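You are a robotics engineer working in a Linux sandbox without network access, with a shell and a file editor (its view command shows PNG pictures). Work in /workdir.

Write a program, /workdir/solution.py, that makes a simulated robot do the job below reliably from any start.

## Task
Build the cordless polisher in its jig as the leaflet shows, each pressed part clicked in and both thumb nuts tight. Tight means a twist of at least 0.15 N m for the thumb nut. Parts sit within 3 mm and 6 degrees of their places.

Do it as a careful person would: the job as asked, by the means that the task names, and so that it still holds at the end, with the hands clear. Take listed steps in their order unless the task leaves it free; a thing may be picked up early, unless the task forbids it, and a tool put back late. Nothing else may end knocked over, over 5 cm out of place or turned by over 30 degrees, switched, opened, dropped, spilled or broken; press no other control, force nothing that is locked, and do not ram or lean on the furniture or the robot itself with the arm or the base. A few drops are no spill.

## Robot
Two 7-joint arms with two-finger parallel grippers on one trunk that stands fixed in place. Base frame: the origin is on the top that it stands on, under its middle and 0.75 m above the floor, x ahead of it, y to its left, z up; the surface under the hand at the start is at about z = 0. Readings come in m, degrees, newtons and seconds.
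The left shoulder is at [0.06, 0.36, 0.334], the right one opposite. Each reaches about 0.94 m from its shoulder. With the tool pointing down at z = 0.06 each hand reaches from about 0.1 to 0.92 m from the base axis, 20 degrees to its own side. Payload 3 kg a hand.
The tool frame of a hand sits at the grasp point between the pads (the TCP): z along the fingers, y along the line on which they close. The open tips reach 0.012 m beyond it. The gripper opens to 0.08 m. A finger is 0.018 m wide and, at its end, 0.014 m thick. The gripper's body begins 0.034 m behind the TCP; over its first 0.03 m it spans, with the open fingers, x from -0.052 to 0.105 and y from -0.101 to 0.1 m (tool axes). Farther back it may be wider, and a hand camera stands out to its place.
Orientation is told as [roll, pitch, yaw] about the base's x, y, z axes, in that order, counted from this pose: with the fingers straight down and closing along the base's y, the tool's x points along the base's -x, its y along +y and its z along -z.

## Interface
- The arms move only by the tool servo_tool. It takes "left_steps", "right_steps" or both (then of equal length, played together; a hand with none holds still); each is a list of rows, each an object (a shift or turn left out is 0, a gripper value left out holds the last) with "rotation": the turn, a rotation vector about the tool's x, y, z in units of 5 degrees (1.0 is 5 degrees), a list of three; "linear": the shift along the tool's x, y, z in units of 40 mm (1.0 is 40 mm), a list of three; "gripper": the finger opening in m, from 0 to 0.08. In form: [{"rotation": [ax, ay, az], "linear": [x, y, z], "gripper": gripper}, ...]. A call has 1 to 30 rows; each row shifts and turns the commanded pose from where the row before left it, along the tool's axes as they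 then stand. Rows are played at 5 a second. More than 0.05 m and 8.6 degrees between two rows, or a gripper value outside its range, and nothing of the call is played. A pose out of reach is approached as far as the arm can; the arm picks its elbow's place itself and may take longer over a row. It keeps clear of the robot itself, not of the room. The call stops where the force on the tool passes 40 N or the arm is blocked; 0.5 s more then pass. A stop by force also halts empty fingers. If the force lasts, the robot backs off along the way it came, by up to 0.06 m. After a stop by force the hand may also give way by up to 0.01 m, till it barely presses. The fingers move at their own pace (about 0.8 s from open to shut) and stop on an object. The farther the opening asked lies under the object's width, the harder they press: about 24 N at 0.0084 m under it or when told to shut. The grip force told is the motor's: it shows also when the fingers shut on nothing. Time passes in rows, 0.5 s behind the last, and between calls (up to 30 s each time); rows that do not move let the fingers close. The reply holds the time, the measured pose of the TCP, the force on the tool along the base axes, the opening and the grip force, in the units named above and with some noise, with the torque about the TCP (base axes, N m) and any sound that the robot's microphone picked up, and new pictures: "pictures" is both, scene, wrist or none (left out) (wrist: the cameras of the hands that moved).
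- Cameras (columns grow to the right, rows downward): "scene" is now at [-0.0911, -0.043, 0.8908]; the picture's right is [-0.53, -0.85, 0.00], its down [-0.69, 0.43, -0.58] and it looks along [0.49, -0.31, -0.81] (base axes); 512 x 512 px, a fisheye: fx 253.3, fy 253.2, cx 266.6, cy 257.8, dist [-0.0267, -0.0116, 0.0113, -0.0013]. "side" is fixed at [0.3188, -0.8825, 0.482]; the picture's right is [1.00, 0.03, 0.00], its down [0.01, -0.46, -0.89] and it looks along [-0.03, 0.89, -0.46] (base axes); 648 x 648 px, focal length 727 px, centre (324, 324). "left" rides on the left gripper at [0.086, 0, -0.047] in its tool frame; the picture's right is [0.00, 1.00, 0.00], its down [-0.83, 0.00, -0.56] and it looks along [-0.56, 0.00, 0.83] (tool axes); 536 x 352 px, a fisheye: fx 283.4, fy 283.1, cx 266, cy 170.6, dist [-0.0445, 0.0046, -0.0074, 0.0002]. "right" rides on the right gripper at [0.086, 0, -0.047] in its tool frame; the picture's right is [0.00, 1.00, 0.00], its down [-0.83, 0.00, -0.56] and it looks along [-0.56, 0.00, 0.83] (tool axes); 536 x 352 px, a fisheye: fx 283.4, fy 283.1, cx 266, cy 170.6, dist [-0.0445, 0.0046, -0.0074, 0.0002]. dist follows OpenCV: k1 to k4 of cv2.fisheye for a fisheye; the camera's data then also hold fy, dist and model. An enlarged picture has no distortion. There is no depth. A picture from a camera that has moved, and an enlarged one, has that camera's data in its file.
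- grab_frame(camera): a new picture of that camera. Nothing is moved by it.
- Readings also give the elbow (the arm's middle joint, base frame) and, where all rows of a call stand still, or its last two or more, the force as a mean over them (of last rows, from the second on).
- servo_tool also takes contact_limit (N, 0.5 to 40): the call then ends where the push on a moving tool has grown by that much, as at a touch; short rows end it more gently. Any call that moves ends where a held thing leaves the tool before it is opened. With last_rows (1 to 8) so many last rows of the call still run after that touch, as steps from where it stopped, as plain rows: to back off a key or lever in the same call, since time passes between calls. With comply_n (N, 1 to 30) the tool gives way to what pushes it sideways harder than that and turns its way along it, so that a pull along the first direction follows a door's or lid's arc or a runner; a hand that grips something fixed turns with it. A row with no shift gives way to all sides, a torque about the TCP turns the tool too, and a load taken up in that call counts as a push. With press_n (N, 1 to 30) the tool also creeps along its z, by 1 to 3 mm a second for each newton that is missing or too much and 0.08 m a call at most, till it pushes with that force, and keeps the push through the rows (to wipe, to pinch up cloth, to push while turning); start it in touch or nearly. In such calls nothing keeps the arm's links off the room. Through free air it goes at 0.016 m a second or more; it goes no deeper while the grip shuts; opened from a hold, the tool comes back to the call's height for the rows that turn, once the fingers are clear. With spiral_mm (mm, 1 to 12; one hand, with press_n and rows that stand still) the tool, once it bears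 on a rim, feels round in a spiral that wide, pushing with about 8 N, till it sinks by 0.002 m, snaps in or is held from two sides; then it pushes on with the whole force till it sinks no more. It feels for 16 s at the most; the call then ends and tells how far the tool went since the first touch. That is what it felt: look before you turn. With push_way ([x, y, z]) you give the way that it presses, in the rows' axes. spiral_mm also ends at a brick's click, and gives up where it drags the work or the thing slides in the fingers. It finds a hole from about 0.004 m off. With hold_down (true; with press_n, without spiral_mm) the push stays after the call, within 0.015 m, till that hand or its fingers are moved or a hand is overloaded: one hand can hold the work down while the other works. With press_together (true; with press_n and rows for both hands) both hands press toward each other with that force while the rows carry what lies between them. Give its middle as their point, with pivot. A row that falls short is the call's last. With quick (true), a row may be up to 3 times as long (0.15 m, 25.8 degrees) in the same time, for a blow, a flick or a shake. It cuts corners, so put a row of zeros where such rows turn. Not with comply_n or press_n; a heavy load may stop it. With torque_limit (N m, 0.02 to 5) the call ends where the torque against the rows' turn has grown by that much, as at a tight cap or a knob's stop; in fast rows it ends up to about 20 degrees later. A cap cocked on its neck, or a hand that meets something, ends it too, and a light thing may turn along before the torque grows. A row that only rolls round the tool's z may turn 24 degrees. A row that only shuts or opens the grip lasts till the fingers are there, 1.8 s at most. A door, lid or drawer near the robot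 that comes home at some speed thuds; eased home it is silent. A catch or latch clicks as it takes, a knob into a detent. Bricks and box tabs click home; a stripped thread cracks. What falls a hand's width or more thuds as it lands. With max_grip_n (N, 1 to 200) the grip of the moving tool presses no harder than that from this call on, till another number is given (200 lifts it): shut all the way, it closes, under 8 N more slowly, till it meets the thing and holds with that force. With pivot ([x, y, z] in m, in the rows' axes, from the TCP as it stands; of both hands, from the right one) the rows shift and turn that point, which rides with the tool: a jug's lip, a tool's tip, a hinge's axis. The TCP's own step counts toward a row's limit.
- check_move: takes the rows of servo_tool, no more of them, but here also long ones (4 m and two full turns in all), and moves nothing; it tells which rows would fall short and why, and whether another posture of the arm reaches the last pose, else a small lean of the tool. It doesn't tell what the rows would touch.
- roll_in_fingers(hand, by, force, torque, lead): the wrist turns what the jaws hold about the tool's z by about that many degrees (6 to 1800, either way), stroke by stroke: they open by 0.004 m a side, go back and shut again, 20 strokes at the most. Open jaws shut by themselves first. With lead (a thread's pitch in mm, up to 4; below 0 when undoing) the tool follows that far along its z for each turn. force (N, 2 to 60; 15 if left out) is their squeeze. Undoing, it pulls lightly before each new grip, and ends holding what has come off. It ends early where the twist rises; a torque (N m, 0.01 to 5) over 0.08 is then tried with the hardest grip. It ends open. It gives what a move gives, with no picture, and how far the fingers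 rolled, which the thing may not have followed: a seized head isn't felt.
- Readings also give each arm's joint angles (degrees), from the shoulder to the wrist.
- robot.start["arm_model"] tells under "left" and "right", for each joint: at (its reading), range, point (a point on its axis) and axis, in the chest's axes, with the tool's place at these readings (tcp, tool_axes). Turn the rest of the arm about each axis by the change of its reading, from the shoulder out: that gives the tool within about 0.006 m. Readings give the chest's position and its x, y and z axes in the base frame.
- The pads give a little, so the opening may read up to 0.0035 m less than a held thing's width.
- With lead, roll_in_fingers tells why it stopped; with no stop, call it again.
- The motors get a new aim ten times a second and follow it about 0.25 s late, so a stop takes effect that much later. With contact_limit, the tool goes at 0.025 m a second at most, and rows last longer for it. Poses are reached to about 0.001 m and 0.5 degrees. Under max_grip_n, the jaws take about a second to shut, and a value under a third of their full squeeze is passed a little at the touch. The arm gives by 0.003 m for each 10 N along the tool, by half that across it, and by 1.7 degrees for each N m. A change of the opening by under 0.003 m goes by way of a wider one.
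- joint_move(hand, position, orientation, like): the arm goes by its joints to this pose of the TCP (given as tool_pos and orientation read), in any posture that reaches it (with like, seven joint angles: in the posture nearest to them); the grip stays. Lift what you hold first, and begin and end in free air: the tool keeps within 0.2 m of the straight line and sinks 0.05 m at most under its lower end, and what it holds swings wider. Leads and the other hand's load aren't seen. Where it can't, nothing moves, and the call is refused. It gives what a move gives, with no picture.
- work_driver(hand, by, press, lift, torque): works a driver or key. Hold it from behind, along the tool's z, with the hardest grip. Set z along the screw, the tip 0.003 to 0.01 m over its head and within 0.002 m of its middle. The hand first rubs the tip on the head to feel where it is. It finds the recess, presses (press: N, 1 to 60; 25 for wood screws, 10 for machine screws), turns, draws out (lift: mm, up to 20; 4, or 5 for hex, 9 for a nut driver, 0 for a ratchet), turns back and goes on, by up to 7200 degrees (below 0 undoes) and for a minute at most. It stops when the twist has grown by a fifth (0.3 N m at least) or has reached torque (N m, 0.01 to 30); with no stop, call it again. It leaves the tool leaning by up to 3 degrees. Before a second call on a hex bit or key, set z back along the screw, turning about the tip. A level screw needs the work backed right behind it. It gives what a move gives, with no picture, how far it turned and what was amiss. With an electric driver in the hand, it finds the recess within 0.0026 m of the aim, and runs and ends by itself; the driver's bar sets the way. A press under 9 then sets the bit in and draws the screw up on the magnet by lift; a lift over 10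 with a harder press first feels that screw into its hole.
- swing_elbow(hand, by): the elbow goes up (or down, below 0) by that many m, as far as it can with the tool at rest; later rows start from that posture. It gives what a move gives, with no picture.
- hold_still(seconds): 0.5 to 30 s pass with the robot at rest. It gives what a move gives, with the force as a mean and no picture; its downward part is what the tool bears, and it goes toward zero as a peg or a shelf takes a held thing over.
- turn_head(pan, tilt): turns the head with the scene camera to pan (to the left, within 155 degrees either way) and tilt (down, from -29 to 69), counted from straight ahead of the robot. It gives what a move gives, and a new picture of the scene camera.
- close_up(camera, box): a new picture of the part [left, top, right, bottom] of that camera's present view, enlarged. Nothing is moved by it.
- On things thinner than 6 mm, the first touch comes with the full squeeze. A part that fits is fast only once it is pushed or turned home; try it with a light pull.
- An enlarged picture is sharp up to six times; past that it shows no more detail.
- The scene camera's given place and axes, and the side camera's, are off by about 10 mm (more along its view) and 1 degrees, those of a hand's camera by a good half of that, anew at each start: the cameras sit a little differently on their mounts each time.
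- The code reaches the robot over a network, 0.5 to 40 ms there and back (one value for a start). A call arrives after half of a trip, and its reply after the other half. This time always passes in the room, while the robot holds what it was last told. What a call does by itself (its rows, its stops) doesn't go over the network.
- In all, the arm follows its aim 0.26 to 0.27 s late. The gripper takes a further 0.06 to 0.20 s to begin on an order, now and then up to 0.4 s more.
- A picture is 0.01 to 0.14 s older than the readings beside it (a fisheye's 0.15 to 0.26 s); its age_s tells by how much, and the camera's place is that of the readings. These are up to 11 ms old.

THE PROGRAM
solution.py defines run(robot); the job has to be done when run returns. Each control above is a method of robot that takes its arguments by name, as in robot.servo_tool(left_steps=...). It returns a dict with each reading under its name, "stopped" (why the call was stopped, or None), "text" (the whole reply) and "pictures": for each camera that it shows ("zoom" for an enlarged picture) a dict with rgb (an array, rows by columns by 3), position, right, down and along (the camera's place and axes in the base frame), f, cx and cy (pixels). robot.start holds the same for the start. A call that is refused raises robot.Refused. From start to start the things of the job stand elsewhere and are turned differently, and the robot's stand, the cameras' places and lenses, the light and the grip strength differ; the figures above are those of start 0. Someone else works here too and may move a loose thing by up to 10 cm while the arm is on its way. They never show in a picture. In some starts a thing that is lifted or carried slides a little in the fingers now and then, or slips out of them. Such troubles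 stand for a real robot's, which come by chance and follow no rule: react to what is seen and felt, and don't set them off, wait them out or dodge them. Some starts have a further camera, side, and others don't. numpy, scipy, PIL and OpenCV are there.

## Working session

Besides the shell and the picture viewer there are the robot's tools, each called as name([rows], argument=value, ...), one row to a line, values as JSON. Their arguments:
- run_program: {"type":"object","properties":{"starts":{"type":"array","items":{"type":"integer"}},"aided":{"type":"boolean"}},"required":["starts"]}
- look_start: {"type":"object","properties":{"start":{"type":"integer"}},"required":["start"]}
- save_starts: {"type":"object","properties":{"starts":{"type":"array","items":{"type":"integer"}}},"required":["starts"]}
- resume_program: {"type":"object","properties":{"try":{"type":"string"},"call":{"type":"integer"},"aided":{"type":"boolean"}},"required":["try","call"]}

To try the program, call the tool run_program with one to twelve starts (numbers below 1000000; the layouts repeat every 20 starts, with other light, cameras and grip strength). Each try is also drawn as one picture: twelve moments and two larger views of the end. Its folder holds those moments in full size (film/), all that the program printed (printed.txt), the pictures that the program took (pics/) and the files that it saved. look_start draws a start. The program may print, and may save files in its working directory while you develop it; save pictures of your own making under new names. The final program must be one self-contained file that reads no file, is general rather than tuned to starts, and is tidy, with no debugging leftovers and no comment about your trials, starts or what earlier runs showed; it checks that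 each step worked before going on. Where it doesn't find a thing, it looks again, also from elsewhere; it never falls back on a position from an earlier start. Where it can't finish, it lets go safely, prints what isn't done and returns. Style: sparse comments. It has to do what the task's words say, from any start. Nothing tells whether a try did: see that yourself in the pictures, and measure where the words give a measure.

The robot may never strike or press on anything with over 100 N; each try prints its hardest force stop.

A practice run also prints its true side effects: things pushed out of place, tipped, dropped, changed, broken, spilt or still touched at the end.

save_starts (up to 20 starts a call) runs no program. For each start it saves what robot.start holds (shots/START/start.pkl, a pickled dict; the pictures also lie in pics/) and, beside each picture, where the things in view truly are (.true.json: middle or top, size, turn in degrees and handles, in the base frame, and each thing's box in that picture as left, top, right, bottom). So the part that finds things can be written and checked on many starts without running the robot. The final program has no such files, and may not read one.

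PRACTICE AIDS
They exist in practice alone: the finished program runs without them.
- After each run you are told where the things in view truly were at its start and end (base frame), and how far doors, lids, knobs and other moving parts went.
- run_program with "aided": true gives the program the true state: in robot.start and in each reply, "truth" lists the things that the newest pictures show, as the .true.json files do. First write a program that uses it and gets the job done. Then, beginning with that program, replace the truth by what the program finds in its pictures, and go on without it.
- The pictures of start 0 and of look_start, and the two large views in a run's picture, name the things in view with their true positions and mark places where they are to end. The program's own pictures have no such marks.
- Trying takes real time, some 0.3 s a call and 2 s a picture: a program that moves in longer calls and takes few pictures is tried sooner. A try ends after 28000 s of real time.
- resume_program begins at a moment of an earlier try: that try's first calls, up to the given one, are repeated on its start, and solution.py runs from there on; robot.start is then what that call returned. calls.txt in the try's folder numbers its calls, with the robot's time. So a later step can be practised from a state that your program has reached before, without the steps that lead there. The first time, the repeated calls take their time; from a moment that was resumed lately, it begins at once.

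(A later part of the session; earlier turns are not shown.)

run_program(starts=[0,1,2,3,4,5,6,7,8,9,10,11], aided=true)

```text
start 0: the program ran to its end; ended at 396 s after 219 calls; force stops 0; side effects: none; picture: runs/035_start0/film.png
truly, at the start (base frame, m): ball bearing middle [0.307, 0.155, 0.012], turned -90.0 degrees; spindle bush middle [0.227, 0.215, 0.012], turned -90.0 degrees; motor middle [0.227, 0.285, 0.017], turned -90.0 degrees; battery pack middle [0.302, 0.355, 0.016], turned -90.0 degrees; top shell middle [0.316, -0.327, 0.018], turned -90.0 degrees; balance ring middle [0.227, 0.355, 0.012], turned -90.0 degrees; geared spindle middle [0.232, 0.155, 0.035], turned -90.0 degrees; speed control middle [0.307, 0.215, 0.028], turned -90.0 degrees; switch middle [0.307, 0.27, 0.028], turned -90.0 degrees; thumb nut middle [0.227, -0.21, 0.012], turned -90.0 degrees; thumb nut middle [0.227, -0.265, 0.012], turned -90.0 degrees; speed wheel middle [0.209, 0.06, 0.012], turned -90.0 degrees; power button middle [0.209, -0.12, 0.012], turned -90.0 degrees; backing plate middle [0.23, -0.345, 0.02], turned -90.0 degrees; polishing pad middle [0.23, -0.43, 0.017], turned -90.0 degrees; white helmet right vent slider middle [0.702, -0.182, 0.246], slid to -0.0 (shut 0.0, open 0.009)
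truly, at the end (base frame, m): ball bearing middle [0.307, 0.155, 0.012], turned -90.0 degrees; spindle bush middle [0.227, 0.215, 0.012], turned -90.0 degrees; motor middle [0.227, 0.285, 0.017], turned -90.0 degrees; battery pack middle [0.302, 0.355, 0.016], turned -90.0 degrees; top shell middle [0.316, -0.327, 0.018], turned -90.0 degrees; balance ring middle [0.227, 0.355, 0.012], turned -90.0 degrees; geared spindle middle [0.232, 0.155, 0.035], turned -90.0 degrees; speed control middle [0.307, 0.215, 0.028], turned -90.0 degrees; switch middle [0.307, 0.27, 0.028], turned -90.0 degrees; thumb nut middle [0.227, -0.21, 0.012], turned -90.0 degrees; thumb nut middle [0.227, -0.265, 0.012], turned -90.0 degrees; speed wheel middle [0.208, 0.06, 0.012], turned 71.0 degrees; power button middle [0.209, -0.12, 0.012], turned -90.0 degrees; backing plate middle [0.23, -0.345, 0.02], turned -90.0 degrees; polishing pad middle [0.23, -0.43, 0.017], turned -90.0 degrees; polisher housing middle [0.272, -0.03, 0.03], turned -90.0 degrees
truly, parts that move: white helmet right vent slider slides from 0 (shut) to 9 (open) mm: -0 at the start, -0 to -0 on the way, -0 at the end; red helmet visor turns from 0 (shut) to 75 (open) degrees: 39.6 at the start, 39.6 to 39.6 on the way, 39.6 at the end

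start 1: the program ran to its end; ended at 322 s after 158 calls; force stops 0; side effects: none; picture: runs/035_start1/film.png
truly, at the start (base frame, m): ball bearing middle [0.307, 0.155, 0.012], turned -90.0 degrees; spindle bush middle [0.227, 0.215, 0.012], turned -90.0 degrees; motor middle [0.227, 0.285, 0.017], turned -90.0 degrees; battery pack middle [0.302, 0.355, 0.016], turned -90.0 degrees; top shell middle [0.316, -0.327, 0.018], turned -90.0 degrees; balance ring middle [0.227, 0.355, 0.012], turned -90.0 degrees; geared spindle middle [0.232, 0.155, 0.035], turned -90.0 degrees; speed control middle [0.307, 0.215, 0.028], turned -90.0 degrees; switch middle [0.307, 0.27, 0.028], turned -90.0 degrees; thumb nut middle [0.227, -0.21, 0.012], turned -90.0 degrees; thumb nut middle [0.227, -0.265, 0.012], turned -90.0 degrees; speed wheel middle [0.209, 0.06, 0.012], turned -90.0 degrees; power button middle [0.209, -0.12, 0.012], turned -90.0 degrees; backing plate middle [0.23, -0.345, 0.02], turned -90.0 degrees; polishing pad middle [0.23, -0.43, 0.017], turned -90.0 degrees; white helmet right vent slider middle [0.702, -0.182, 0.246], slid to -0.0 (shut 0.0, open 0.009)
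truly, at the end (base frame, m): ball bearing middle [0.307, 0.155, 0.012], turned -90.0 degrees; spindle bush middle [0.227, 0.215, 0.012], turned -90.0 degrees; motor middle [0.227, 0.285, 0.017], turned -90.0 degrees; battery pack middle [0.302, 0.355, 0.016], turned -90.0 degrees; top shell middle [0.316, -0.327, 0.018], turned -90.0 degrees; balance ring middle [0.227, 0.355, 0.012], turned -90.0 degrees; geared spindle middle [0.232, 0.155, 0.035], turned -90.0 degrees; speed control middle [0.307, 0.215, 0.028], turned -90.0 degrees; switch middle [0.307, 0.27, 0.028], turned -90.0 degrees; thumb nut middle [0.227, -0.21, 0.012], turned -90.0 degrees; thumb nut middle [0.227, -0.265, 0.012], turned -90.0 degrees; speed wheel middle [0.209, 0.06, 0.012], turned -90.0 degrees; power button middle [0.21, -0.12, 0.012], turned 168.0 degrees; backing plate middle [0.23, -0.345, 0.02], turned -90.0 degrees; polishing pad middle [0.23, -0.43, 0.017], turned -90.0 degrees; polisher housing middle [0.272, -0.03, 0.03], turned -90.0 degrees
truly, parts that move: white helmet right vent slider slides from 0 (shut) to 9 (open) mm: -0 at the start, -0 to -0 on the way, -0 at the end; red helmet visor turns from 0 (shut) to 75 (open) degrees: 39.6 at the start, 39.6 to 39.6 on the way, 39.6 at the end

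start 2: the program ran to its end; ended at 454 s after 1119 calls; force stops 0; side effects: none; picture: runs/035_start2/film.png
truly, at the start (base frame, m): ball bearing middle [0.307, 0.155, 0.012], turned -90.0 degrees; spindle bush middle [0.227, 0.215, 0.012], turned -90.0 degrees; motor middle [0.227, 0.285, 0.017], turned -90.0 degrees; battery pack middle [0.302, 0.355, 0.016], turned -90.0 degrees; top shell middle [0.316, -0.327, 0.018], turned -90.0 degrees; balance ring middle [0.227, 0.355, 0.012], turned -90.0 degrees; geared spindle middle [0.232, 0.155, 0.035], turned -90.0 degrees; speed control middle [0.307, 0.215, 0.028], turned -90.0 degrees; switch middle [0.307, 0.27, 0.028], turned -90.0 degrees; thumb nut middle [0.227, -0.21, 0.012], turned -90.0 degrees; thumb nut middle [0.227, -0.265, 0.012], turned -90.0 degrees; speed wheel middle [0.209, 0.06, 0.012], turned -90.0 degrees; power button middle [0.209, -0.12, 0.012], turned -90.0 degrees; backing plate middle [0.23, -0.345, 0.02], turned -90.0 degrees; polishing pad middle [0.23, -0.43, 0.017], turned -90.0 degrees; white helmet right vent slider middle [0.702, -0.182, 0.246], slid to -0.0 (shut 0.0, open 0.009)
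truly, at the end (base frame, m): ball bearing middle [0.307, 0.155, 0.012], turned -90.0 degrees; spindle bush middle [0.227, 0.215, 0.012], turned -90.0 degrees; motor middle [0.227, 0.285, 0.017], turned -90.0 degrees; battery pack middle [0.302, 0.355, 0.016], turned -90.0 degrees; top shell middle [0.316, -0.327, 0.018], turned -90.0 degrees; balance ring middle [0.227, 0.355, 0.012], turned -90.0 degrees; geared spindle middle [0.232, 0.155, 0.035], turned -91.0 degrees; speed control middle [0.307, 0.215, 0.028], turned -90.0 degrees; switch middle [0.307, 0.27, 0.028], turned -90.0 degrees; thumb nut middle [0.227, -0.21, 0.012], turned -90.0 degrees; thumb nut middle [0.227, -0.265, 0.012], turned -90.0 degrees; speed wheel middle [0.209, 0.06, 0.012], turned -90.0 degrees; power button middle [0.209, -0.12, 0.012], turned -90.0 degrees; backing plate middle [0.23, -0.345, 0.02], turned -90.0 degrees; polishing pad middle [0.223, 0.115, 0.017], turned -66.0 degrees; polisher housing middle [0.272, -0.03, 0.03], turned -90.0 degrees
truly, parts that move: white helmet right vent slider slides from 0 (shut) to 9 (open) mm: -0 at the start, -0 to -0 on the way, -0 at the end; red helmet visor turns from 0 (shut) to 75 (open) degrees: 39.6 at the start, 39.6 to 39.6 on the way, 39.6 at the end

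start 3: the program ran to its end; ended at 392 s after 375 calls; force stops 0; side effects: none; picture: runs/035_start3/film.png
truly, at the start (base frame, m): ball bearing middle [0.307, 0.155, 0.012], turned -90.0 degrees; spindle bush middle [0.227, 0.215, 0.012], turned -90.0 degrees; motor middle [0.227, 0.285, 0.017], turned -90.0 degrees; battery pack middle [0.302, 0.355, 0.016], turned -90.0 degrees; top shell middle [0.316, -0.327, 0.018], turned -90.0 degrees; balance ring middle [0.227, 0.355, 0.012], turned -90.0 degrees; geared spindle middle [0.232, 0.155, 0.035], turned -90.0 degrees; speed control middle [0.307, 0.215, 0.028], turned -90.0 degrees; switch middle [0.307, 0.27, 0.028], turned -90.0 degrees; thumb nut middle [0.227, -0.21, 0.012], turned -90.0 degrees; thumb nut middle [0.227, -0.265, 0.012], turned -90.0 degrees; speed wheel middle [0.209, 0.06, 0.012], turned -90.0 degrees; power button middle [0.209, -0.12, 0.012], turned -90.0 degrees; backing plate middle [0.23, -0.345, 0.02], turned -90.0 degrees; polishing pad middle [0.23, -0.43, 0.017], turned -90.0 degrees; white helmet right vent slider middle [0.702, -0.182, 0.246], slid to -0.0 (shut 0.0, open 0.009)
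truly, at the end (base frame, m): ball bearing middle [0.307, 0.155, 0.012], turned -90.0 degrees; spindle bush middle [0.227, 0.215, 0.012], turned -90.0 degrees; motor middle [0.227, 0.285, 0.017], turned -90.0 degrees; battery pack middle [0.302, 0.355, 0.016], turned -90.0 degrees; top shell middle [0.316, -0.327, 0.018], turned -90.0 degrees; balance ring middle [0.227, 0.355, 0.012], turned -90.0 degrees; geared spindle middle [0.232, 0.155, 0.035], turned -90.0 degrees; speed control middle [0.307, 0.215, 0.028], turned -90.0 degrees; switch middle [0.307, 0.27, 0.028], turned -90.0 degrees; thumb nut middle [0.227, -0.21, 0.012], turned -90.0 degrees; thumb nut middle [0.227, -0.265, 0.012], turned -90.0 degrees; speed wheel middle [0.204, 0.063, 0.012], turned -97.0 degrees; power button middle [0.209, -0.12, 0.012], turned -90.0 degrees; backing plate middle [0.232, -0.348, 0.02], turned -121.0 degrees; polishing pad middle [0.23, -0.43, 0.017], turned -90.0 degrees; paper cup middle [0.414, -0.227, 0.028], turned -90.0 degrees
truly, parts that move: white helmet right vent slider slides from 0 (shut) to 9 (open) mm: -0 at the start, -0 to -0 on the way, -0 at the end; red helmet right vent slider slides from 0 (shut) to 9 (open) mm: -0 at the start, -0 to -0 on the way, -0 at the end
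backing plate: the arm fell short

start 4: the program ran to its end; ended at 538 s after 406 calls; force stops 0; side effects: none; picture: runs/035_start4/film.png
truly, at the start (base frame, m): ball bearing middle [0.307, 0.155, 0.012], turned -90.0 degrees; spindle bush middle [0.227, 0.215, 0.012], turned -90.0 degrees; motor middle [0.227, 0.285, 0.017], turned -90.0 degrees; battery pack middle [0.302, 0.355, 0.016], turned -90.0 degrees; top shell middle [0.316, -0.327, 0.018], turned -90.0 degrees; balance ring middle [0.227, 0.355, 0.012], turned -90.0 degrees; geared spindle middle [0.232, 0.155, 0.035], turned -90.0 degrees; speed control middle [0.307, 0.215, 0.028], turned -90.0 degrees; switch middle [0.307, 0.27, 0.028], turned -90.0 degrees; thumb nut middle [0.227, -0.21, 0.012], turned -90.0 degrees; thumb nut middle [0.227, -0.265, 0.012], turned -90.0 degrees; speed wheel middle [0.209, 0.06, 0.012], turned -90.0 degrees; power button middle [0.209, -0.12, 0.012], turned -90.0 degrees; backing plate middle [0.23, -0.345, 0.02], turned -90.0 degrees; polishing pad middle [0.23, -0.43, 0.017], turned -90.0 degrees; white helmet right vent slider middle [0.702, -0.182, 0.246], slid to -0.0 (shut 0.0, open 0.009)
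truly, at the end (base frame, m): ball bearing middle [0.272, 0.08, 0.016], turned 45.0 degrees; spindle bush middle [0.272, 0.08, 0.032], turned -158.0 degrees; motor middle [0.272, 0.038, 0.021], turned -90.0 degrees; battery pack middle [0.302, 0.355, 0.016], turned -90.0 degrees; top shell middle [0.316, -0.327, 0.018], turned -90.0 degrees; balance ring middle [0.227, 0.355, 0.012], turned -90.0 degrees; geared spindle middle [0.272, 0.08, 0.039], turned -120.0 degrees; speed control middle [0.307, 0.215, 0.028], turned -90.0 degrees; switch middle [0.272, -0.057, 0.032], turned -90.0 degrees; thumb nut middle [0.227, -0.21, 0.012], turned -90.0 degrees; thumb nut middle [0.227, -0.265, 0.012], turned -90.0 degrees; speed wheel middle [0.209, 0.06, 0.012], turned -90.0 degrees; power button middle [0.209, -0.12, 0.012], turned -90.0 degrees; backing plate middle [0.23, -0.345, 0.02], turned -90.0 degrees; polishing pad middle [0.23, -0.43, 0.017], turned -90.0 degrees; polisher housing middle [0.272, -0.03, 0.03], turned -90.0 degrees
truly, parts that move: white helmet right vent slider slides from 0 (shut) to 9 (open) mm: -0 at the start, -0 to -0 on the way, -0 at the end; red helmet right vent slider slides from 0 (shut) to 9 (open) mm: -0 at the start, -0 to -0 on the way, -0 at the end

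start 5: the program ran to its end; ended at 857 s after 410 calls; force stops 0; side effects: none; picture: runs/035_start5/film.png
truly, at the start (base frame, m): ball bearing middle [0.307, 0.155, 0.012], turned -90.0 degrees; spindle bush middle [0.227, 0.215, 0.012], turned -90.0 degrees; motor middle [0.227, 0.285, 0.017], turned -90.0 degrees; battery pack middle [0.302, 0.355, 0.016], turned -90.0 degrees; top shell middle [0.316, -0.327, 0.018], turned -90.0 degrees; balance ring middle [0.227, 0.355, 0.012], turned -90.0 degrees; geared spindle middle [0.232, 0.155, 0.035], turned -90.0 degrees; speed control middle [0.307, 0.215, 0.028], turned -90.0 degrees; switch middle [0.307, 0.27, 0.028], turned -90.0 degrees; thumb nut middle [0.227, -0.21, 0.012], turned -90.0 degrees; thumb nut middle [0.227, -0.265, 0.012], turned -90.0 degrees; speed wheel middle [0.209, 0.06, 0.012], turned -90.0 degrees; power button middle [0.209, -0.12, 0.012], turned -90.0 degrees; backing plate middle [0.23, -0.345, 0.02], turned -90.0 degrees; polishing pad middle [0.23, -0.43, 0.017], turned -90.0 degrees; red helmet right vent slider middle [0.643, 0.419, 0.207], slid to -0.0 (shut 0.0, open 0.009)
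truly, at the end (base frame, m): ball bearing middle [0.272, 0.081, 0.016], turned 46.0 degrees; spindle bush middle [0.273, 0.081, 0.027], turned -114.0 degrees; motor middle [0.225, 0.285, 0.017], turned -92.0 degrees; battery pack middle [0.302, 0.355, 0.016], turned -90.0 degrees; top shell middle [0.316, -0.327, 0.018], turned -90.0 degrees; balance ring middle [0.227, 0.355, 0.012], turned -90.0 degrees; geared spindle middle [0.33, 0.19, 0.016], turned -58.0 degrees; speed control middle [0.307, 0.215, 0.028], turned -90.0 degrees; switch middle [0.307, 0.27, 0.028], turned -90.0 degrees; thumb nut middle [0.227, -0.21, 0.012], turned -90.0 degrees; thumb nut middle [0.227, -0.265, 0.012], turned -90.0 degrees; speed wheel middle [0.209, 0.06, 0.012], turned -90.0 degrees; power button middle [0.209, -0.12, 0.012], turned -90.0 degrees; backing plate middle [0.23, -0.345, 0.02], turned -90.0 degrees; polishing pad middle [0.23, -0.43, 0.017], turned -90.0 degrees; polisher leaflet middle [0.468, 0.375, 0.133], turned -90.0 degrees
truly, parts that move: red helmet right vent slider slides from 0 (shut) to 9 (open) mm: -0 at the start, -0 to -0 on the way, -0 at the end; white helmet right vent slider slides from 0 (shut) to 9 (open) mm: -0 at the start, -0 to -0 on the way, -0 at the end

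start 6: the program ran to its end; ended at 575 s after 341 calls; force stops 0; side effects: none; picture: runs/035_start6/film.png
truly, at the start (base frame, m): ball bearing middle [0.307, 0.155, 0.012], turned -90.0 degrees; spindle bush middle [0.227, 0.215, 0.012], turned -90.0 degrees; motor middle [0.227, 0.285, 0.017], turned -90.0 degrees; battery pack middle [0.302, 0.355, 0.016], turned -90.0 degrees; top shell middle [0.316, -0.327, 0.018], turned -90.0 degrees; balance ring middle [0.227, 0.355, 0.012], turned -90.0 degrees; geared spindle middle [0.232, 0.155, 0.035], turned -90.0 degrees; speed control middle [0.307, 0.215, 0.028], turned -90.0 degrees; switch middle [0.307, 0.27, 0.028], turned -90.0 degrees; thumb nut middle [0.227, -0.21, 0.012], turned -90.0 degrees; thumb nut middle [0.227, -0.265, 0.012], turned -90.0 degrees; speed wheel middle [0.209, 0.06, 0.012], turned -90.0 degrees; power button middle [0.209, -0.12, 0.012], turned -90.0 degrees; backing plate middle [0.23, -0.345, 0.02], turned -90.0 degrees; polishing pad middle [0.23, -0.43, 0.017], turned -90.0 degrees; white helmet right vent slider middle [0.702, -0.182, 0.246], slid to -0.0 (shut 0.0, open 0.009)
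truly, at the end (base frame, m): ball bearing middle [0.271, 0.081, 0.016], turned 45.0 degrees; spindle bush middle [0.272, 0.08, 0.032], turned -155.0 degrees; motor middle [0.222, 0.226, 0.02], turned 174.0 degrees; battery pack middle [0.302, 0.355, 0.016], turned -90.0 degrees; top shell middle [0.316, -0.327, 0.018], turned -90.0 degrees; balance ring middle [0.227, 0.355, 0.012], turned -90.0 degrees; geared spindle middle [0.271, 0.081, 0.039], turned -120.0 degrees; speed control middle [0.307, 0.215, 0.028], turned -90.0 degrees; switch middle [0.307, 0.27, 0.028], turned -90.0 degrees; thumb nut middle [0.227, -0.21, 0.012], turned -90.0 degrees; thumb nut middle [0.227, -0.265, 0.012], turned -90.0 degrees; speed wheel middle [0.209, 0.06, 0.012], turned -90.0 degrees; power button middle [0.209, -0.12, 0.012], turned -90.0 degrees; backing plate middle [0.23, -0.345, 0.02], turned -90.0 degrees; polishing pad middle [0.23, -0.43, 0.017], turned -90.0 degrees; polisher leaflet middle [0.468, 0.375, 0.133], turned -90.0 degrees
truly, parts that move: white helmet right vent slider slides from 0 (shut) to 9 (open) mm: -0 at the start, -0 to -0 on the way, -0 at the end; red helmet right vent slider slides from 0 (shut) to 9 (open) mm: -0 at the start, -0 to -0 on the way, -0 at the end

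start 7: the program ran to its end; ended at 287 s after 159 calls; force stops 0; side effects: none; picture: runs/035_start7/film.png
truly, at the start (base frame, m): ball bearing middle [0.307, 0.155, 0.012], turned -90.0 degrees; spindle bush middle [0.227, 0.215, 0.012], turned -90.0 degrees; motor middle [0.227, 0.285, 0.017], turned -90.0 degrees; battery pack middle [0.302, 0.355, 0.016], turned -90.0 degrees; top shell middle [0.316, -0.327, 0.018], turned -90.0 degrees; balance ring middle [0.227, 0.355, 0.012], turned -90.0 degrees; geared spindle middle [0.232, 0.155, 0.035], turned -90.0 degrees; speed control middle [0.307, 0.215, 0.028], turned -90.0 degrees; switch middle [0.307, 0.27, 0.028], turned -90.0 degrees; thumb nut middle [0.227, -0.21, 0.012], turned -90.0 degrees; thumb nut middle [0.227, -0.265, 0.012], turned -90.0 degrees; speed wheel middle [0.209, 0.06, 0.012], turned -90.0 degrees; power button middle [0.209, -0.12, 0.012], turned -90.0 degrees; backing plate middle [0.23, -0.345, 0.02], turned -90.0 degrees; polishing pad middle [0.23, -0.43, 0.017], turned -90.0 degrees; white helmet right vent slider middle [0.702, -0.182, 0.246], slid to -0.0 (shut 0.0, open 0.009)
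truly, at the end (base frame, m): ball bearing middle [0.307, 0.155, 0.012], turned -90.0 degrees; spindle bush middle [0.227, 0.215, 0.012], turned -90.0 degrees; motor middle [0.227, 0.285, 0.017], turned -90.0 degrees; battery pack middle [0.302, 0.355, 0.016], turned -90.0 degrees; top shell middle [0.316, -0.327, 0.018], turned -90.0 degrees; balance ring middle [0.227, 0.355, 0.012], turned -90.0 degrees; geared spindle middle [0.232, 0.155, 0.035], turned -90.0 degrees; speed control middle [0.307, 0.215, 0.028], turned -90.0 degrees; switch middle [0.307, 0.27, 0.028], turned -90.0 degrees; thumb nut middle [0.227, -0.21, 0.012], turned -90.0 degrees; thumb nut middle [0.227, -0.265, 0.012], turned -90.0 degrees; speed wheel middle [0.209, 0.06, 0.012], turned -87.0 degrees; power button middle [0.209, -0.12, 0.012], turned -90.0 degrees; backing plate middle [0.23, -0.345, 0.02], turned -90.0 degrees; polishing pad middle [0.23, -0.43, 0.017], turned -90.0 degrees; polisher housing middle [0.272, -0.03, 0.03], turned -90.0 degrees
truly, parts that move: white helmet right vent slider slides from 0 (shut) to 9 (open) mm: -0 at the start, -0 to -0 on the way, -0 at the end; red helmet right vent slider slides from 0 (shut) to 9 (open) mm: -0 at the start, -0 to -0 on the way, -0 at the end

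start 8: the program ran to its end; ended at 310 s after 159 calls; force stops 0; side effects: none; picture: runs/035_start8/film.png
truly, at the start (base frame, m): ball bearing middle [0.307, 0.155, 0.012], turned -90.0 degrees; spindle bush middle [0.227, 0.215, 0.012], turned -90.0 degrees; motor middle [0.227, 0.285, 0.017], turned -90.0 degrees; battery pack middle [0.302, 0.355, 0.016], turned -90.0 degrees; top shell middle [0.316, -0.327, 0.018], turned -90.0 degrees; balance ring middle [0.227, 0.355, 0.012], turned -90.0 degrees; geared spindle middle [0.232, 0.155, 0.035], turned -90.0 degrees; speed control middle [0.307, 0.215, 0.028], turned -90.0 degrees; switch middle [0.307, 0.27, 0.028], turned -90.0 degrees; thumb nut middle [0.227, -0.21, 0.012], turned -90.0 degrees; thumb nut middle [0.227, -0.265, 0.012], turned -90.0 degrees; speed wheel middle [0.209, 0.06, 0.012], turned -90.0 degrees; power button middle [0.209, -0.12, 0.012], turned -90.0 degrees; backing plate middle [0.23, -0.345, 0.02], turned -90.0 degrees; polishing pad middle [0.23, -0.43, 0.017], turned -90.0 degrees; white helmet right vent slider middle [0.702, -0.182, 0.246], slid to -0.0 (shut 0.0, open 0.009)
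truly, at the end (base frame, m): ball bearing middle [0.307, 0.155, 0.012], turned -90.0 degrees; spindle bush middle [0.227, 0.215, 0.012], turned -90.0 degrees; motor middle [0.227, 0.285, 0.017], turned -90.0 degrees; battery pack middle [0.302, 0.355, 0.016], turned -90.0 degrees; top shell middle [0.316, -0.327, 0.018], turned -90.0 degrees; balance ring middle [0.227, 0.355, 0.012], turned -90.0 degrees; geared spindle middle [0.232, 0.155, 0.035], turned -90.0 degrees; speed control middle [0.307, 0.215, 0.028], turned -90.0 degrees; switch middle [0.307, 0.27, 0.028], turned -90.0 degrees; thumb nut middle [0.227, -0.21, 0.012], turned -90.0 degrees; thumb nut middle [0.227, -0.265, 0.012], turned -90.0 degrees; speed wheel middle [0.209, 0.06, 0.012], turned -90.0 degrees; power button middle [0.208, -0.12, 0.012], turned -127.0 degrees; backing plate middle [0.23, -0.345, 0.02], turned -90.0 degrees; polishing pad middle [0.23, -0.43, 0.017], turned -90.0 degrees; polisher housing middle [0.272, -0.03, 0.03], turned -90.0 degrees
truly, parts that move: white helmet right vent slider slides from 0 (shut) to 9 (open) mm: -0 at the start, -0 to -0 on the way, -0 at the end; red helmet right vent slider slides from 0 (shut) to 9 (open) mm: -0 at the start, -0 to -0 on the way, -0 at the end

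start 9: the program ran to its end; ended at 404 s after 437 calls; force stops 0; side effects: none; picture: runs/035_start9/film.png
truly, at the start (base frame, m): ball bearing middle [0.307, 0.155, 0.012], turned -90.0 degrees; spindle bush middle [0.227, 0.215, 0.012], turned -90.0 degrees; motor middle [0.227, 0.285, 0.017], turned -90.0 degrees; battery pack middle [0.302, 0.355, 0.016], turned -90.0 degrees; top shell middle [0.316, -0.327, 0.018], turned -90.0 degrees; balance ring middle [0.227, 0.355, 0.012], turned -90.0 degrees; geared spindle middle [0.232, 0.155, 0.035], turned -90.0 degrees; speed control middle [0.307, 0.215, 0.028], turned -90.0 degrees; switch middle [0.307, 0.27, 0.028], turned -90.0 degrees; thumb nut middle [0.227, -0.21, 0.012], turned -90.0 degrees; thumb nut middle [0.227, -0.265, 0.012], turned -90.0 degrees; speed wheel middle [0.209, 0.06, 0.012], turned -90.0 degrees; power button middle [0.209, -0.12, 0.012], turned -90.0 degrees; backing plate middle [0.23, -0.345, 0.02], turned -90.0 degrees; polishing pad middle [0.23, -0.43, 0.017], turned -90.0 degrees; white helmet right vent slider middle [0.702, -0.182, 0.246], slid to -0.0 (shut 0.0, open 0.009)
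truly, at the end (base frame, m): ball bearing middle [0.307, 0.155, 0.012], turned -90.0 degrees; spindle bush middle [0.227, 0.215, 0.012], turned -90.0 degrees; motor middle [0.227, 0.285, 0.017], turned -90.0 degrees; battery pack middle [0.302, 0.355, 0.016], turned -90.0 degrees; top shell middle [0.316, -0.327, 0.018], turned -90.0 degrees; balance ring middle [0.227, 0.355, 0.012], turned -90.0 degrees; geared spindle middle [0.232, 0.155, 0.035], turned -90.0 degrees; speed control middle [0.307, 0.215, 0.028], turned -90.0 degrees; switch middle [0.307, 0.27, 0.028], turned -90.0 degrees; thumb nut middle [0.227, -0.21, 0.012], turned -90.0 degrees; thumb nut middle [0.227, -0.265, 0.012], turned -90.0 degrees; speed wheel middle [0.209, 0.06, 0.012], turned -90.0 degrees; power button middle [0.209, -0.12, 0.012], turned -90.0 degrees; backing plate middle [0.23, -0.345, 0.02], turned -90.0 degrees; polishing pad middle [0.214, 0.104, 0.017], turned 68.0 degrees; polisher housing middle [0.272, -0.03, 0.03], turned -90.0 degrees
truly, parts that move: white helmet right vent slider slides from 0 (shut) to 9 (open) mm: -0 at the start, -0 to -0 on the way, -0 at the end; red helmet right vent slider slides from 0 (shut) to 9 (open) mm: -0 at the start, -0 to -0 on the way, -0 at the end

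start 10: the program ran to its end; ended at 491 s after 297 calls; force stops 0; side effects: none; picture: runs/035_start10/film.png
truly, at the start (base frame, m): ball bearing middle [0.307, 0.155, 0.012], turned -90.0 degrees; spindle bush middle [0.227, 0.215, 0.012], turned -90.0 degrees; motor middle [0.227, 0.285, 0.017], turned -90.0 degrees; battery pack middle [0.302, 0.355, 0.016], turned -90.0 degrees; top shell middle [0.316, -0.327, 0.018], turned -90.0 degrees; balance ring middle [0.227, 0.355, 0.012], turned -90.0 degrees; geared spindle middle [0.232, 0.155, 0.035], turned -90.0 degrees; speed control middle [0.307, 0.215, 0.028], turned -90.0 degrees; switch middle [0.307, 0.27, 0.028], turned -90.0 degrees; thumb nut middle [0.227, -0.21, 0.012], turned -90.0 degrees; thumb nut middle [0.227, -0.265, 0.012], turned -90.0 degrees; speed wheel middle [0.209, 0.06, 0.012], turned -90.0 degrees; power button middle [0.209, -0.12, 0.012], turned -90.0 degrees; backing plate middle [0.23, -0.345, 0.02], turned -90.0 degrees; polishing pad middle [0.23, -0.43, 0.017], turned -90.0 degrees; red helmet right vent slider middle [0.643, 0.419, 0.207], slid to -0.0 (shut 0.0, open 0.009)
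truly, at the end (base frame, m): ball bearing middle [0.272, 0.08, 0.016], turned 46.0 degrees; spindle bush middle [0.271, 0.081, 0.032], turned -151.0 degrees; motor middle [0.224, 0.285, 0.017], turned -90.0 degrees; battery pack middle [0.302, 0.355, 0.016], turned -90.0 degrees; top shell middle [0.316, -0.327, 0.018], turned -90.0 degrees; balance ring middle [0.227, 0.355, 0.012], turned -90.0 degrees; geared spindle middle [0.271, 0.081, 0.039], turned -120.0 degrees; speed control middle [0.307, 0.215, 0.028], turned -90.0 degrees; switch middle [0.271, -0.056, 0.032], turned -90.0 degrees; thumb nut middle [0.227, -0.21, 0.012], turned -90.0 degrees; thumb nut middle [0.227, -0.265, 0.012], turned -90.0 degrees; speed wheel middle [0.209, 0.06, 0.012], turned -90.0 degrees; power button middle [0.209, -0.12, 0.012], turned -90.0 degrees; backing plate middle [0.23, -0.345, 0.02], turned -90.0 degrees; polishing pad middle [0.23, -0.43, 0.017], turned -90.0 degrees; polisher housing middle [0.271, -0.029, 0.03], turned -90.0 degrees
truly, parts that move: red helmet right vent slider slides from 0 (shut) to 9 (open) mm: -0 at the start, -0 to -0 on the way, -0 at the end; white helmet right vent slider slides from 0 (shut) to 9 (open) mm: -0 at the start, -0 to -0 on the way, -0 at the end

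start 11: the program ran to its end; ended at 443 s after 285 calls; force stops 0; side effects: none; picture: runs/035_start11/film.png
truly, at the start (base frame, m): ball bearing middle [0.307, 0.155, 0.012], turned -90.0 degrees; spindle bush middle [0.227, 0.215, 0.012], turned -90.0 degrees; motor middle [0.227, 0.285, 0.017], turned -90.0 degrees; battery pack middle [0.302, 0.355, 0.016], turned -90.0 degrees; top shell middle [0.316, -0.327, 0.018], turned -90.0 degrees; balance ring middle [0.227, 0.355, 0.012], turned -90.0 degrees; geared spindle middle [0.232, 0.155, 0.035], turned -90.0 degrees; speed control middle [0.307, 0.215, 0.028], turned -90.0 degrees; switch middle [0.307, 0.27, 0.028], turned -90.0 degrees; thumb nut middle [0.227, -0.21, 0.012], turned -90.0 degrees; thumb nut middle [0.227, -0.265, 0.012], turned -90.0 degrees; speed wheel middle [0.209, 0.06, 0.012], turned -90.0 degrees; power button middle [0.209, -0.12, 0.012], turned -90.0 degrees; backing plate middle [0.23, -0.345, 0.02], turned -90.0 degrees; polishing pad middle [0.23, -0.43, 0.017], turned -90.0 degrees; red helmet right vent slider middle [0.643, 0.419, 0.207], slid to -0.0 (shut 0.0, open 0.009)
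truly, at the end (base frame, m): ball bearing middle [0.273, 0.08, 0.016], turned 46.0 degrees; spindle bush middle [0.274, 0.08, 0.032], turned -157.0 degrees; motor middle [0.274, 0.038, 0.021], turned -90.0 degrees; battery pack middle [0.302, 0.355, 0.016], turned -90.0 degrees; top shell middle [0.316, -0.327, 0.018], turned -90.0 degrees; balance ring middle [0.227, 0.355, 0.012], turned -90.0 degrees; geared spindle middle [0.274, 0.08, 0.039], turned -123.0 degrees; speed control middle [0.272, -0.03, 0.032], turned -90.0 degrees; switch middle [0.307, 0.27, 0.028], turned -90.0 degrees; thumb nut middle [0.227, -0.21, 0.012], turned -90.0 degrees; thumb nut middle [0.227, -0.265, 0.012], turned -90.0 degrees; speed wheel middle [0.209, 0.06, 0.012], turned -90.0 degrees; power button middle [0.209, -0.12, 0.012], turned -90.0 degrees; backing plate middle [0.23, -0.345, 0.02], turned -90.0 degrees; polishing pad middle [0.23, -0.43, 0.017], turned -90.0 degrees; polisher housing middle [0.272, -0.03, 0.03], turned -90.0 degrees
truly, parts that move: red helmet right vent slider slides from 0 (shut) to 9 (open) mm: -0 at the start, -0 to -0 on the way, -0 at the end; white helmet visor turns from 0 (shut) to 75 (open) degrees: -0 at the start, -0 to -0 on the way, -0 at the end
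```

```bash
cd /workdir; for s in 0 1 2 3 7 8 9; do echo "#### $s"; grep -h "==\|plan\|righting\|TRUE \[\|TROUBLE\|RESULT\|hunt \[\|thud" runs/035_start$s/log.txt | grep -v "turned up" | sed 's/  */ /g; s/TRUE-off.*//' | cut -c1-120; done
```

```text
#### 0
 68 == speed wheel call 37
 75 plan [ 0. -25.] [209. 60. 22.36] True 30.0 tried 0 room 5.6
 85 righting [209. 103. 22.49] [222.16 45. ] left 70 drop 3 refused 0
 104 TRUE [217. 105. 14.] yaw 131.0 tilt 86
 123 hunt [222. 113.] 55 0.96 [221.22 109.26 13.4 ] -148.73 tilt 86.7 
 123 plan [225. -10.] [217.12 105.46 20.51] True 24.4 tried 0 room 1.4
 140 righting [209. 103. 22.49] [222.16 45. ] left 142 drop 3 refused 0
 152 TRUE [208. 104. 12.] yaw 149.0 tilt 180
 162 hunt [215. 109.] 55 0.91 [208.29 103.8 16.95] 0.02 tilt 177.7 
 162 == INVERTED 87
 162 plan [ 30. -25.] [208.19 103.95 22.04] True 30.3 tried 0 room 10.1
 174 TROUBLE stopped in row 3 (right hand): the arm was blocked (arm near the robot's body); the commanded pose is now t
 176 TRUE [208. 104. 12.] yaw 149.0 tilt 180
 187 hunt [208. 104.] 55 0.92 [208.54 103.76 17.16] 0.02 tilt 178.1 
 187 plan [ 30. -25.] [208.43 103.87 22.29] True 30.3 tried 0 room 9.8
 199 TROUBLE stopped in row 1 (right hand): the arm was blocked (arm near the robot's body); the commanded pose is now t
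 200 TRUE [208. 104. 12.] yaw 149.0 tilt 180
 212 hunt [209. 104.] 55 0.93 [208.44 103.64 17.31] 0.02 tilt 177.8 
 212 plan [ 30. -25.] [208.33 103.78 22.36] True 30.3 tried 0 room 9.8
 224 TROUBLE stopped in row 2 (right hand): the arm was blocked (arm near the robot's body); the commanded pose is now t
 225 TRUE [208. 104. 12.] yaw 149.0 tilt 180
 236 hunt [208. 104.] 55 0.89 [208.52 103.55 17.39] 0.02 tilt 177.9 
 236 plan [ 15. -25.] [208.38 103.66 22.36] True 30.3 tried 0 room 12.0
 254 righting [209. 103. 22.49] [222.16 45. ] left 109 drop 5 refused 0
 267 TRUE [217. 106. 14.] yaw -48.0 tilt 86
 286 hunt [213. 107.] 55 0.95 [212.81 101.66 13.48] 83.54 tilt 85.7 
 286 plan [220. 0.] [216.92 105.44 19.23] True 30.4 tried 0 room 1.0
 305 righting [209. 75. 19.7] [101.09 0. ] left 86 drop 1 refused 0
 315 TRUE [209. 74. 14.] yaw -171.0 tilt 86
 329 hunt [208. 80.] 55 0.95 [207.67 79.75 13.8 ] 0.08 tilt 86.8 
 329 plan [100. -10.] [208.71 74.26 20.9 ] True 30.1 tried 0 room 4.0
 344 righting [209. 117. 25.48] [242.65 50. ] left 27 drop 8 refused 0
 357 TRUE [210. 121. 12.] yaw -52.0 tilt 0
 368 hunt [211. 122.] 55 0.96 [210.23 121.16 5.96] 0.00 tilt 0.0 
 368 plan [ 75. -16.] [210.24 121.15 23.21] False 30.0 tried 0 room 4.7
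 380 plan [195. 0.] [209. 60. 21.2] False 30.0 tried 0 room 7.7
 394 RESULT wheel True setbacks 6
#### 1
 70 == power button call 37
 85 plan [ -0. -25.] [ 209. -120. 22.66] True 30.8 tried 0 room 10.8
 98 righting [ 209. -163. 22.79] [-244.1 45. ] left 70 drop 3 refused 0
 117 TRUE [ 208. -169. 14.] yaw 24.0 tilt 90
 139 hunt [ 217. -176.] 55 0.89 [ 210.7 -175.14 15.2 ] 24.51 tilt 90.1 
 139 plan [-250. -20.] [ 208.09 -169.36 25.34] True 31.6 tried 0 room 4.2
 160 righting [ 209. -163. 22.79] [-244.1 45. ] left 155 drop 4 refused 0
 173 TRUE [ 211. -167. 12.] yaw 52.0 tilt 180
 187 hunt [ 215. -172.] 55 0.94 [ 210.81 -167.23 18.16] -0.00 tilt 179.0 
 187 == INVERTED 92
 187 plan [-30. -25.] [ 210.71 -167.27 22.01] True 30.9 tried 0 room 7.2
 207 righting [ 209. -163. 22.79] [-244.1 45. ] left 110 drop 4 refused 0
 226 TRUE [ 210. -169. 14.] yaw -151.0 tilt 86
 248 hunt [ 211. -167.] 55 0.88 [ 207.26 -163.07 14.42] 12.93 tilt 86.5 
 248 plan [-250. -20.] [ 210.05 -168.75 25.1 ] True 32.0 tried 0 room 4.0
 271 righting [ 209. -163. 22.79] [-244.1 45. ] left 23 drop 3 refused 0
 283 TRUE [ 210. -169. 12.] yaw -132.0 tilt 0
 297 hunt [ 210. -171.] 55 0.9 [ 210.12 -169.74 5.73] 0.00 tilt 0.0 
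 297 plan [-120. 0.] [ 210.22 -169.6 21.5 ] False 31.0 tried 0 room 8.4
 309 plan [-180. 0.] [ 209. -120. 21.5] False 31.0 tried 0 room 12.0
 320 RESULT button True setbacks 2
#### 2
 68 == polishing pad call 37
 82 plan [-150. -10.] [ 230. -430. 20.98] True 69.8 tried 15 room 6.3
 102 TRUE [ 230. -429. 17.] yaw -91.0 tilt 0
 117 hunt [ 230. -430.] 55 0.92 [ 229.86 -428.74 6.24] 0.00 tilt 0.0 
 126 plan [-150. -10.] [ 229.73 -428.92 20.98] True 69.8 tried 11 room 6.3
 143 TRUE [ 229. -429. 17.] yaw -92.0 tilt 0
 158 hunt [ 230. -429.] 55 0.88 [ 229.53 -428.39 5.91] 0.00 tilt 0.0 
 167 plan [-150. -10.] [ 229.53 -428.39 23.98] True 69.8 tried 7 room 9.3
 182 righting [209. 103. 37.8] [-129.9 50. ] left 60 drop -0 refused 11
 198 TRUE [223. 118. 25.] yaw -62.0 tilt 21
 198 == GIVE UP INVERTING
 228 hunt [218. 113.] 55 0.84 [222.6 122.15 14.04] -109.78 tilt 21.7 
 228 plan [105. 0.] [223.06 118.11 33.46] True 70.7 tried 0 room 3.4
 247 TROUBLE the polishing pad has to be set down and taken afresh
 253 TRUE [224. 117. 25.] yaw -62.0 tilt 21
 258 hunt [223. 118.] 55 0.86 [223.09 121.74 14.19] -2.01 tilt 22.0 
 258 plan [105. 0.] [223.48 117.64 33.59] True 70.7 tried 0 room 3.5
 274 TROUBLE the polishing pad has to be set down and taken afresh
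 280 TRUE [225. 117. 25.] yaw -64.0 tilt 21
 295 hunt [223. 118.] 55 0.81 [224.33 121.1 14.19] -2.00 tilt 21.2 
 295 plan [90. 0.] [224.37 117.12 33.65] True 70.0 tried 0 room 2.7
 313 TROUBLE the polishing pad has to be set down and taken afresh
 319 TRUE [222. 116. 25.] yaw -61.0 tilt 19
 337 hunt [224. 117.] 55 0.86 [222.13 119.61 13.75] -110.45 tilt 19.0 
 337 plan [90. -8.] [221.87 116.03 34.48] True 70.3 tried 0 room 2.7
 356 TROUBLE the polishing pad has to be set down and taken afresh
 362 TRUE [223. 115. 25.] yaw -61.0 tilt 19
 367 hunt [223. 116.] 55 0.94 [223.21 118.97 13.73] -1.77 tilt 18.7 
 367 plan [75. 0.] [222.79 115.47 33.35] True 70.5 tried 0 room 2.2
 383 TROUBLE the polishing pad has to be set down and taken afresh
 389 TRUE [223. 115. 25.] yaw -61.0 tilt 18
 406 hunt [223. 115.] 55 0.88 [223.46 118.63 13.93] -83.24 tilt 18.4 
 406 plan [120. -8.] [222.94 115.2 34.7 ] True 72.4 tried 0 room 8.0
 422 TROUBLE the polishing pad has to be set down and taken afresh
 428 TRUE [223. 115. 17.] yaw -66.0 tilt 0
 434 hunt [224. 116.] 55 0.9 [223.14 115.41 5.81] 0.00 tilt 0.0 
 434 plan [120. -16.] [223.16 115.38 28.11] False 64.0 tried 0 room 3.7
 453 RESULT pad True setbacks 6
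#### 3
 70 == backing plate call 37
 86 plan [-135. -10.] [ 230. -345. 27.15] True 63.8 tried 26 room 12.0
 100 righting [ 223. -345. 26.9] [-206.98 -10. ] left 0 drop 0 refused 43
 115 TRUE [ 223. -346. 20.] yaw -162.0 tilt 0
 129 hunt [ 223. -346.] 55 0.9 [ 223.33 -345.98 6.18] 0.00 tilt 0.0 
 138 plan [-135. -10.] [ 223.29 -346.08 27.15] True 63.8 tried 23 room 12.0
 153 righting [209. 103. 31.61] [-169.9 55. ] left 65 drop 0 refused 38
 169 TRUE [216. 36. 23.] yaw 151.0 tilt 45
 192 hunt [227. 52.] 55 0.95 [223.43 43.16 13.82] -122.64 tilt 45.6 
 192 plan [-135. -20.] [214.28 33.96 35.52] True 63.8 tried 0 room 2.0
 213 righting [ 209. -163. 35.53] [-184.1 60. ] left 126 drop 5 refused 23
 227 TRUE [ 188. -161. 19.] yaw 71.0 tilt 150
 227 == GIVE UP INVERTING
 250 hunt [ 233. -165.] 55 0.89 [ 181.67 -160.45 31.21] 167.35 tilt 149.7 
 250 plan [-165. 0.] [ 190.83 -160.94 24.55] True 64.1 tried 0 room 5.5
 274 righting [ 209. -163. 36.17] [-224.1 60. ] left 91 drop 0 refused 9
 288 TRUE [ 179. -142. 17.] yaw 75.0 tilt 22
 300 hunt [ 204. -155.] 55 0.96 [ 184.67 -141.73 4.48] -0.11 tilt 22.3 
 300 plan [-0. 0.] [ 180.5 -141.78 23.85] True 64.1 tried 0 room 12.0
 318 TROUBLE the backing plate has to be set down and taken afresh
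 318 plan [-210. 0.] [ 230. -345. 26.2] False 64.0 tried 4 room 12.0
 337 TRUE [ 226. -342. 20.] yaw -137.0 tilt 0
 353 hunt [ 229. -345.] 55 0.95 [ 225.65 -342.12 6.04] 0.00 tilt 0.0 
 363 plan [-165. 0.] [ 225.65 -342.14 26.2 ] False 64.0 tried 1 room 9.2
 378 plan [-150. 0.] [ 230. -345. 26.2] False 64.0 tried 0 room 12.0
 390 RESULT plate True setbacks 2
#### 7
 69 == speed wheel call 37
 76 plan [ 0. -25.] [209. 60. 22.26] True 30.0 tried 0 room 5.6
 87 righting [209. 103. 22.39] [222.16 45. ] left 70 drop 4 refused 0
 106 TRUE [217. 105. 14.] yaw 127.0 tilt 86
 124 hunt [221. 114.] 55 0.95 [221.63 108.59 13.31] -88.43 tilt 85.5 
 124 plan [215. 0.] [217.24 105.15 19.05] True 24.5 tried 0 room 3.6
 144 righting [209. 103. 19.6] [202.16 0. ] left 86 drop 0 refused 0
 153 TRUE [211. 106. 14.] yaw 112.0 tilt 86
 169 hunt [215. 105.] 55 0.89 [215.57 107.54 13.46] 66.56 tilt 85.7 
 169 plan [205. 0.] [210.44 105.33 19.21] True 30.3 tried 0 room 4.5
 190 righting [209. 89. 20.38] [221.64 0. ] left 86 drop 0 refused 0
 198 TRUE [210. 90. 14.] yaw 131.0 tilt 86
 198 == GIVE UP INVERTING
 215 hunt [212. 94.] 55 0.96 [213.72 93.63 13.53] -59.17 tilt 86.3 
 215 plan [ 35. -25.] [209.54 89.94 21.93] True 31.0 tried 0 room 7.0
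 234 righting [209. 103. 22.39] [222.16 45. ] left 18 drop 5 refused 0
 252 TRUE [213. 105. 12.] yaw -71.0 tilt 0
 262 hunt [214. 106.] 55 0.95 [212.51 104.76 5.55] 0.00 tilt 0.0 
 262 plan [210. 0.] [212.6 104.65 21.1 ] False 30.0 tried 0 room 6.0
 273 plan [195. 0.] [209. 60. 21.1] False 30.0 tried 0 room 7.6
 285 RESULT wheel True setbacks 1
#### 8
 68 == power button call 37
 82 plan [ -0. -25.] [ 209. -120. 22.36] True 30.8 tried 0 room 10.6
 95 righting [ 209. -163. 22.49] [-244.1 45. ] left 70 drop 4 refused 0
 114 TRUE [ 212. -172. 14.] yaw 28.0 tilt 86
 136 hunt [ 215. -179.] 55 0.93 [ 214.98 -177.57 14.08] 83.15 tilt 85.5 
 136 plan [-245. -20.] [ 212.1 -171.94 24.78] True 31.2 tried 0 room 3.5
 154 righting [ 209. -163. 22.49] [-244.1 45. ] left 150 drop 3 refused 0
 166 TRUE [ 214. -170. 12.] yaw 4.0 tilt 180
 179 hunt [ 217. -176.] 55 0.97 [ 213.73 -170.2 18.52] -0.00 tilt 179.1 
 179 == INVERTED 92
 179 plan [-30. -25.] [ 213.65 -170.26 22.36] True 31.0 tried 0 room 4.1
 198 righting [ 209. -163. 22.49] [-244.1 45. ] left 110 drop 4 refused 0
 216 TRUE [ 209. -169. 14.] yaw -145.0 tilt 86
 238 hunt [ 210. -166.] 55 0.9 [ 206.7 -163.33 14.53] -104.25 tilt 86.4 
 238 plan [-245. -20.] [ 209.48 -169.02 25.04] True 31.0 tried 0 room 2.5
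 258 righting [ 209. -163. 22.49] [-244.1 45. ] left 21 drop 3 refused 0
 271 TRUE [ 212. -168. 12.] yaw -88.0 tilt 0
 285 hunt [ 212. -168.] 55 0.93 [ 211.79 -167.93 5.73] 0.00 tilt 0.0 
 285 plan [-120. 0.] [ 211.86 -167.91 21.2 ] False 31.0 tried 0 room 7.3
 298 plan [-165. 0.] [ 209. -120. 21.2] False 31.0 tried 0 room 12.0
 308 RESULT button True setbacks 2
#### 9
 68 == polishing pad call 37
 82 plan [-150. -10.] [ 230. -430. 21.18] True 69.8 tried 15 room 6.3
 100 righting [209. 103. 38.38] [-129.9 50. ] left 60 drop 0 refused 11
 119 TRUE [217. 119. 25.] yaw -59.0 tilt 20
 135 hunt [218. 113.] 55 0.88 [219.12 122.62 13.74] -4.78 tilt 19.7 
 135 plan [240. 0.] [217.05 119.47 39.23] True 69.7 tried 0 room 7.9
 156 righting [209. 103. 39.62] [182.16 60. ] left 80 drop 0 refused 0
 170 TRUE [225. 106. 32.] yaw -99.0 tilt 73
 192 hunt [233. 104.] 55 0.89 [235.47 105.8 29.58] -170.24 tilt 73.2 
 192 plan [155. -10.] [224.63 105.86 38.8 ] True 70.4 tried 0 room 3.1
 210 TROUBLE the fingers met something on their way to the polishing pad
 212 TRUE [225. 106. 32.] yaw -99.0 tilt 73
 212 == GIVE UP INVERTING
 232 hunt [235. 106.] 55 0.85 [235.41 105.91 29.33] 139.30 tilt 73.2 
 232 plan [ 10. -10.] [224.6 107.11 38.55] True 70.0 tried 0 room 4.5
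 255 righting [209. 103. 40.76] [ 82.16 -10. ] left 73 drop 0 refused 1
 267 TRUE [211. 103. 32.] yaw -27.0 tilt 74
 283 hunt [213. 114.] 55 0.85 [214.83 113.18 30.1 ] -122.25 tilt 74.8 
 295 plan [ 70. -10.] [211.22 103.04 39.02] True 69.7 tried 0 room 6.4
 308 righting [209. 103. 38.77] [102.16 -10. ] left 75 drop 0 refused 2
 320 TRUE [208. 103. 32.] yaw 5.0 tilt 74
 338 hunt [206. 114.] 55 0.87 [205.85 114.05 29.44] -67.58 tilt 74.7 
 338 plan [105. -10.] [207.68 103.42 38.38] True 69.7 tried 0 room 6.0
 357 righting [209. 103. 35.63] [182.16 60. ] left 6 drop 14 refused 0
 370 TRUE [214. 104. 17.] yaw 68.0 tilt 0
 379 hunt [214. 104.] 55 0.87 [214.25 104.04 5.71] 0.00 tilt 0.0 
 379 plan [ 15. -16.] [214.25 103.85 28.31] False 70.0 tried 0 room 2.8
 402 RESULT pad True setbacks 3
```

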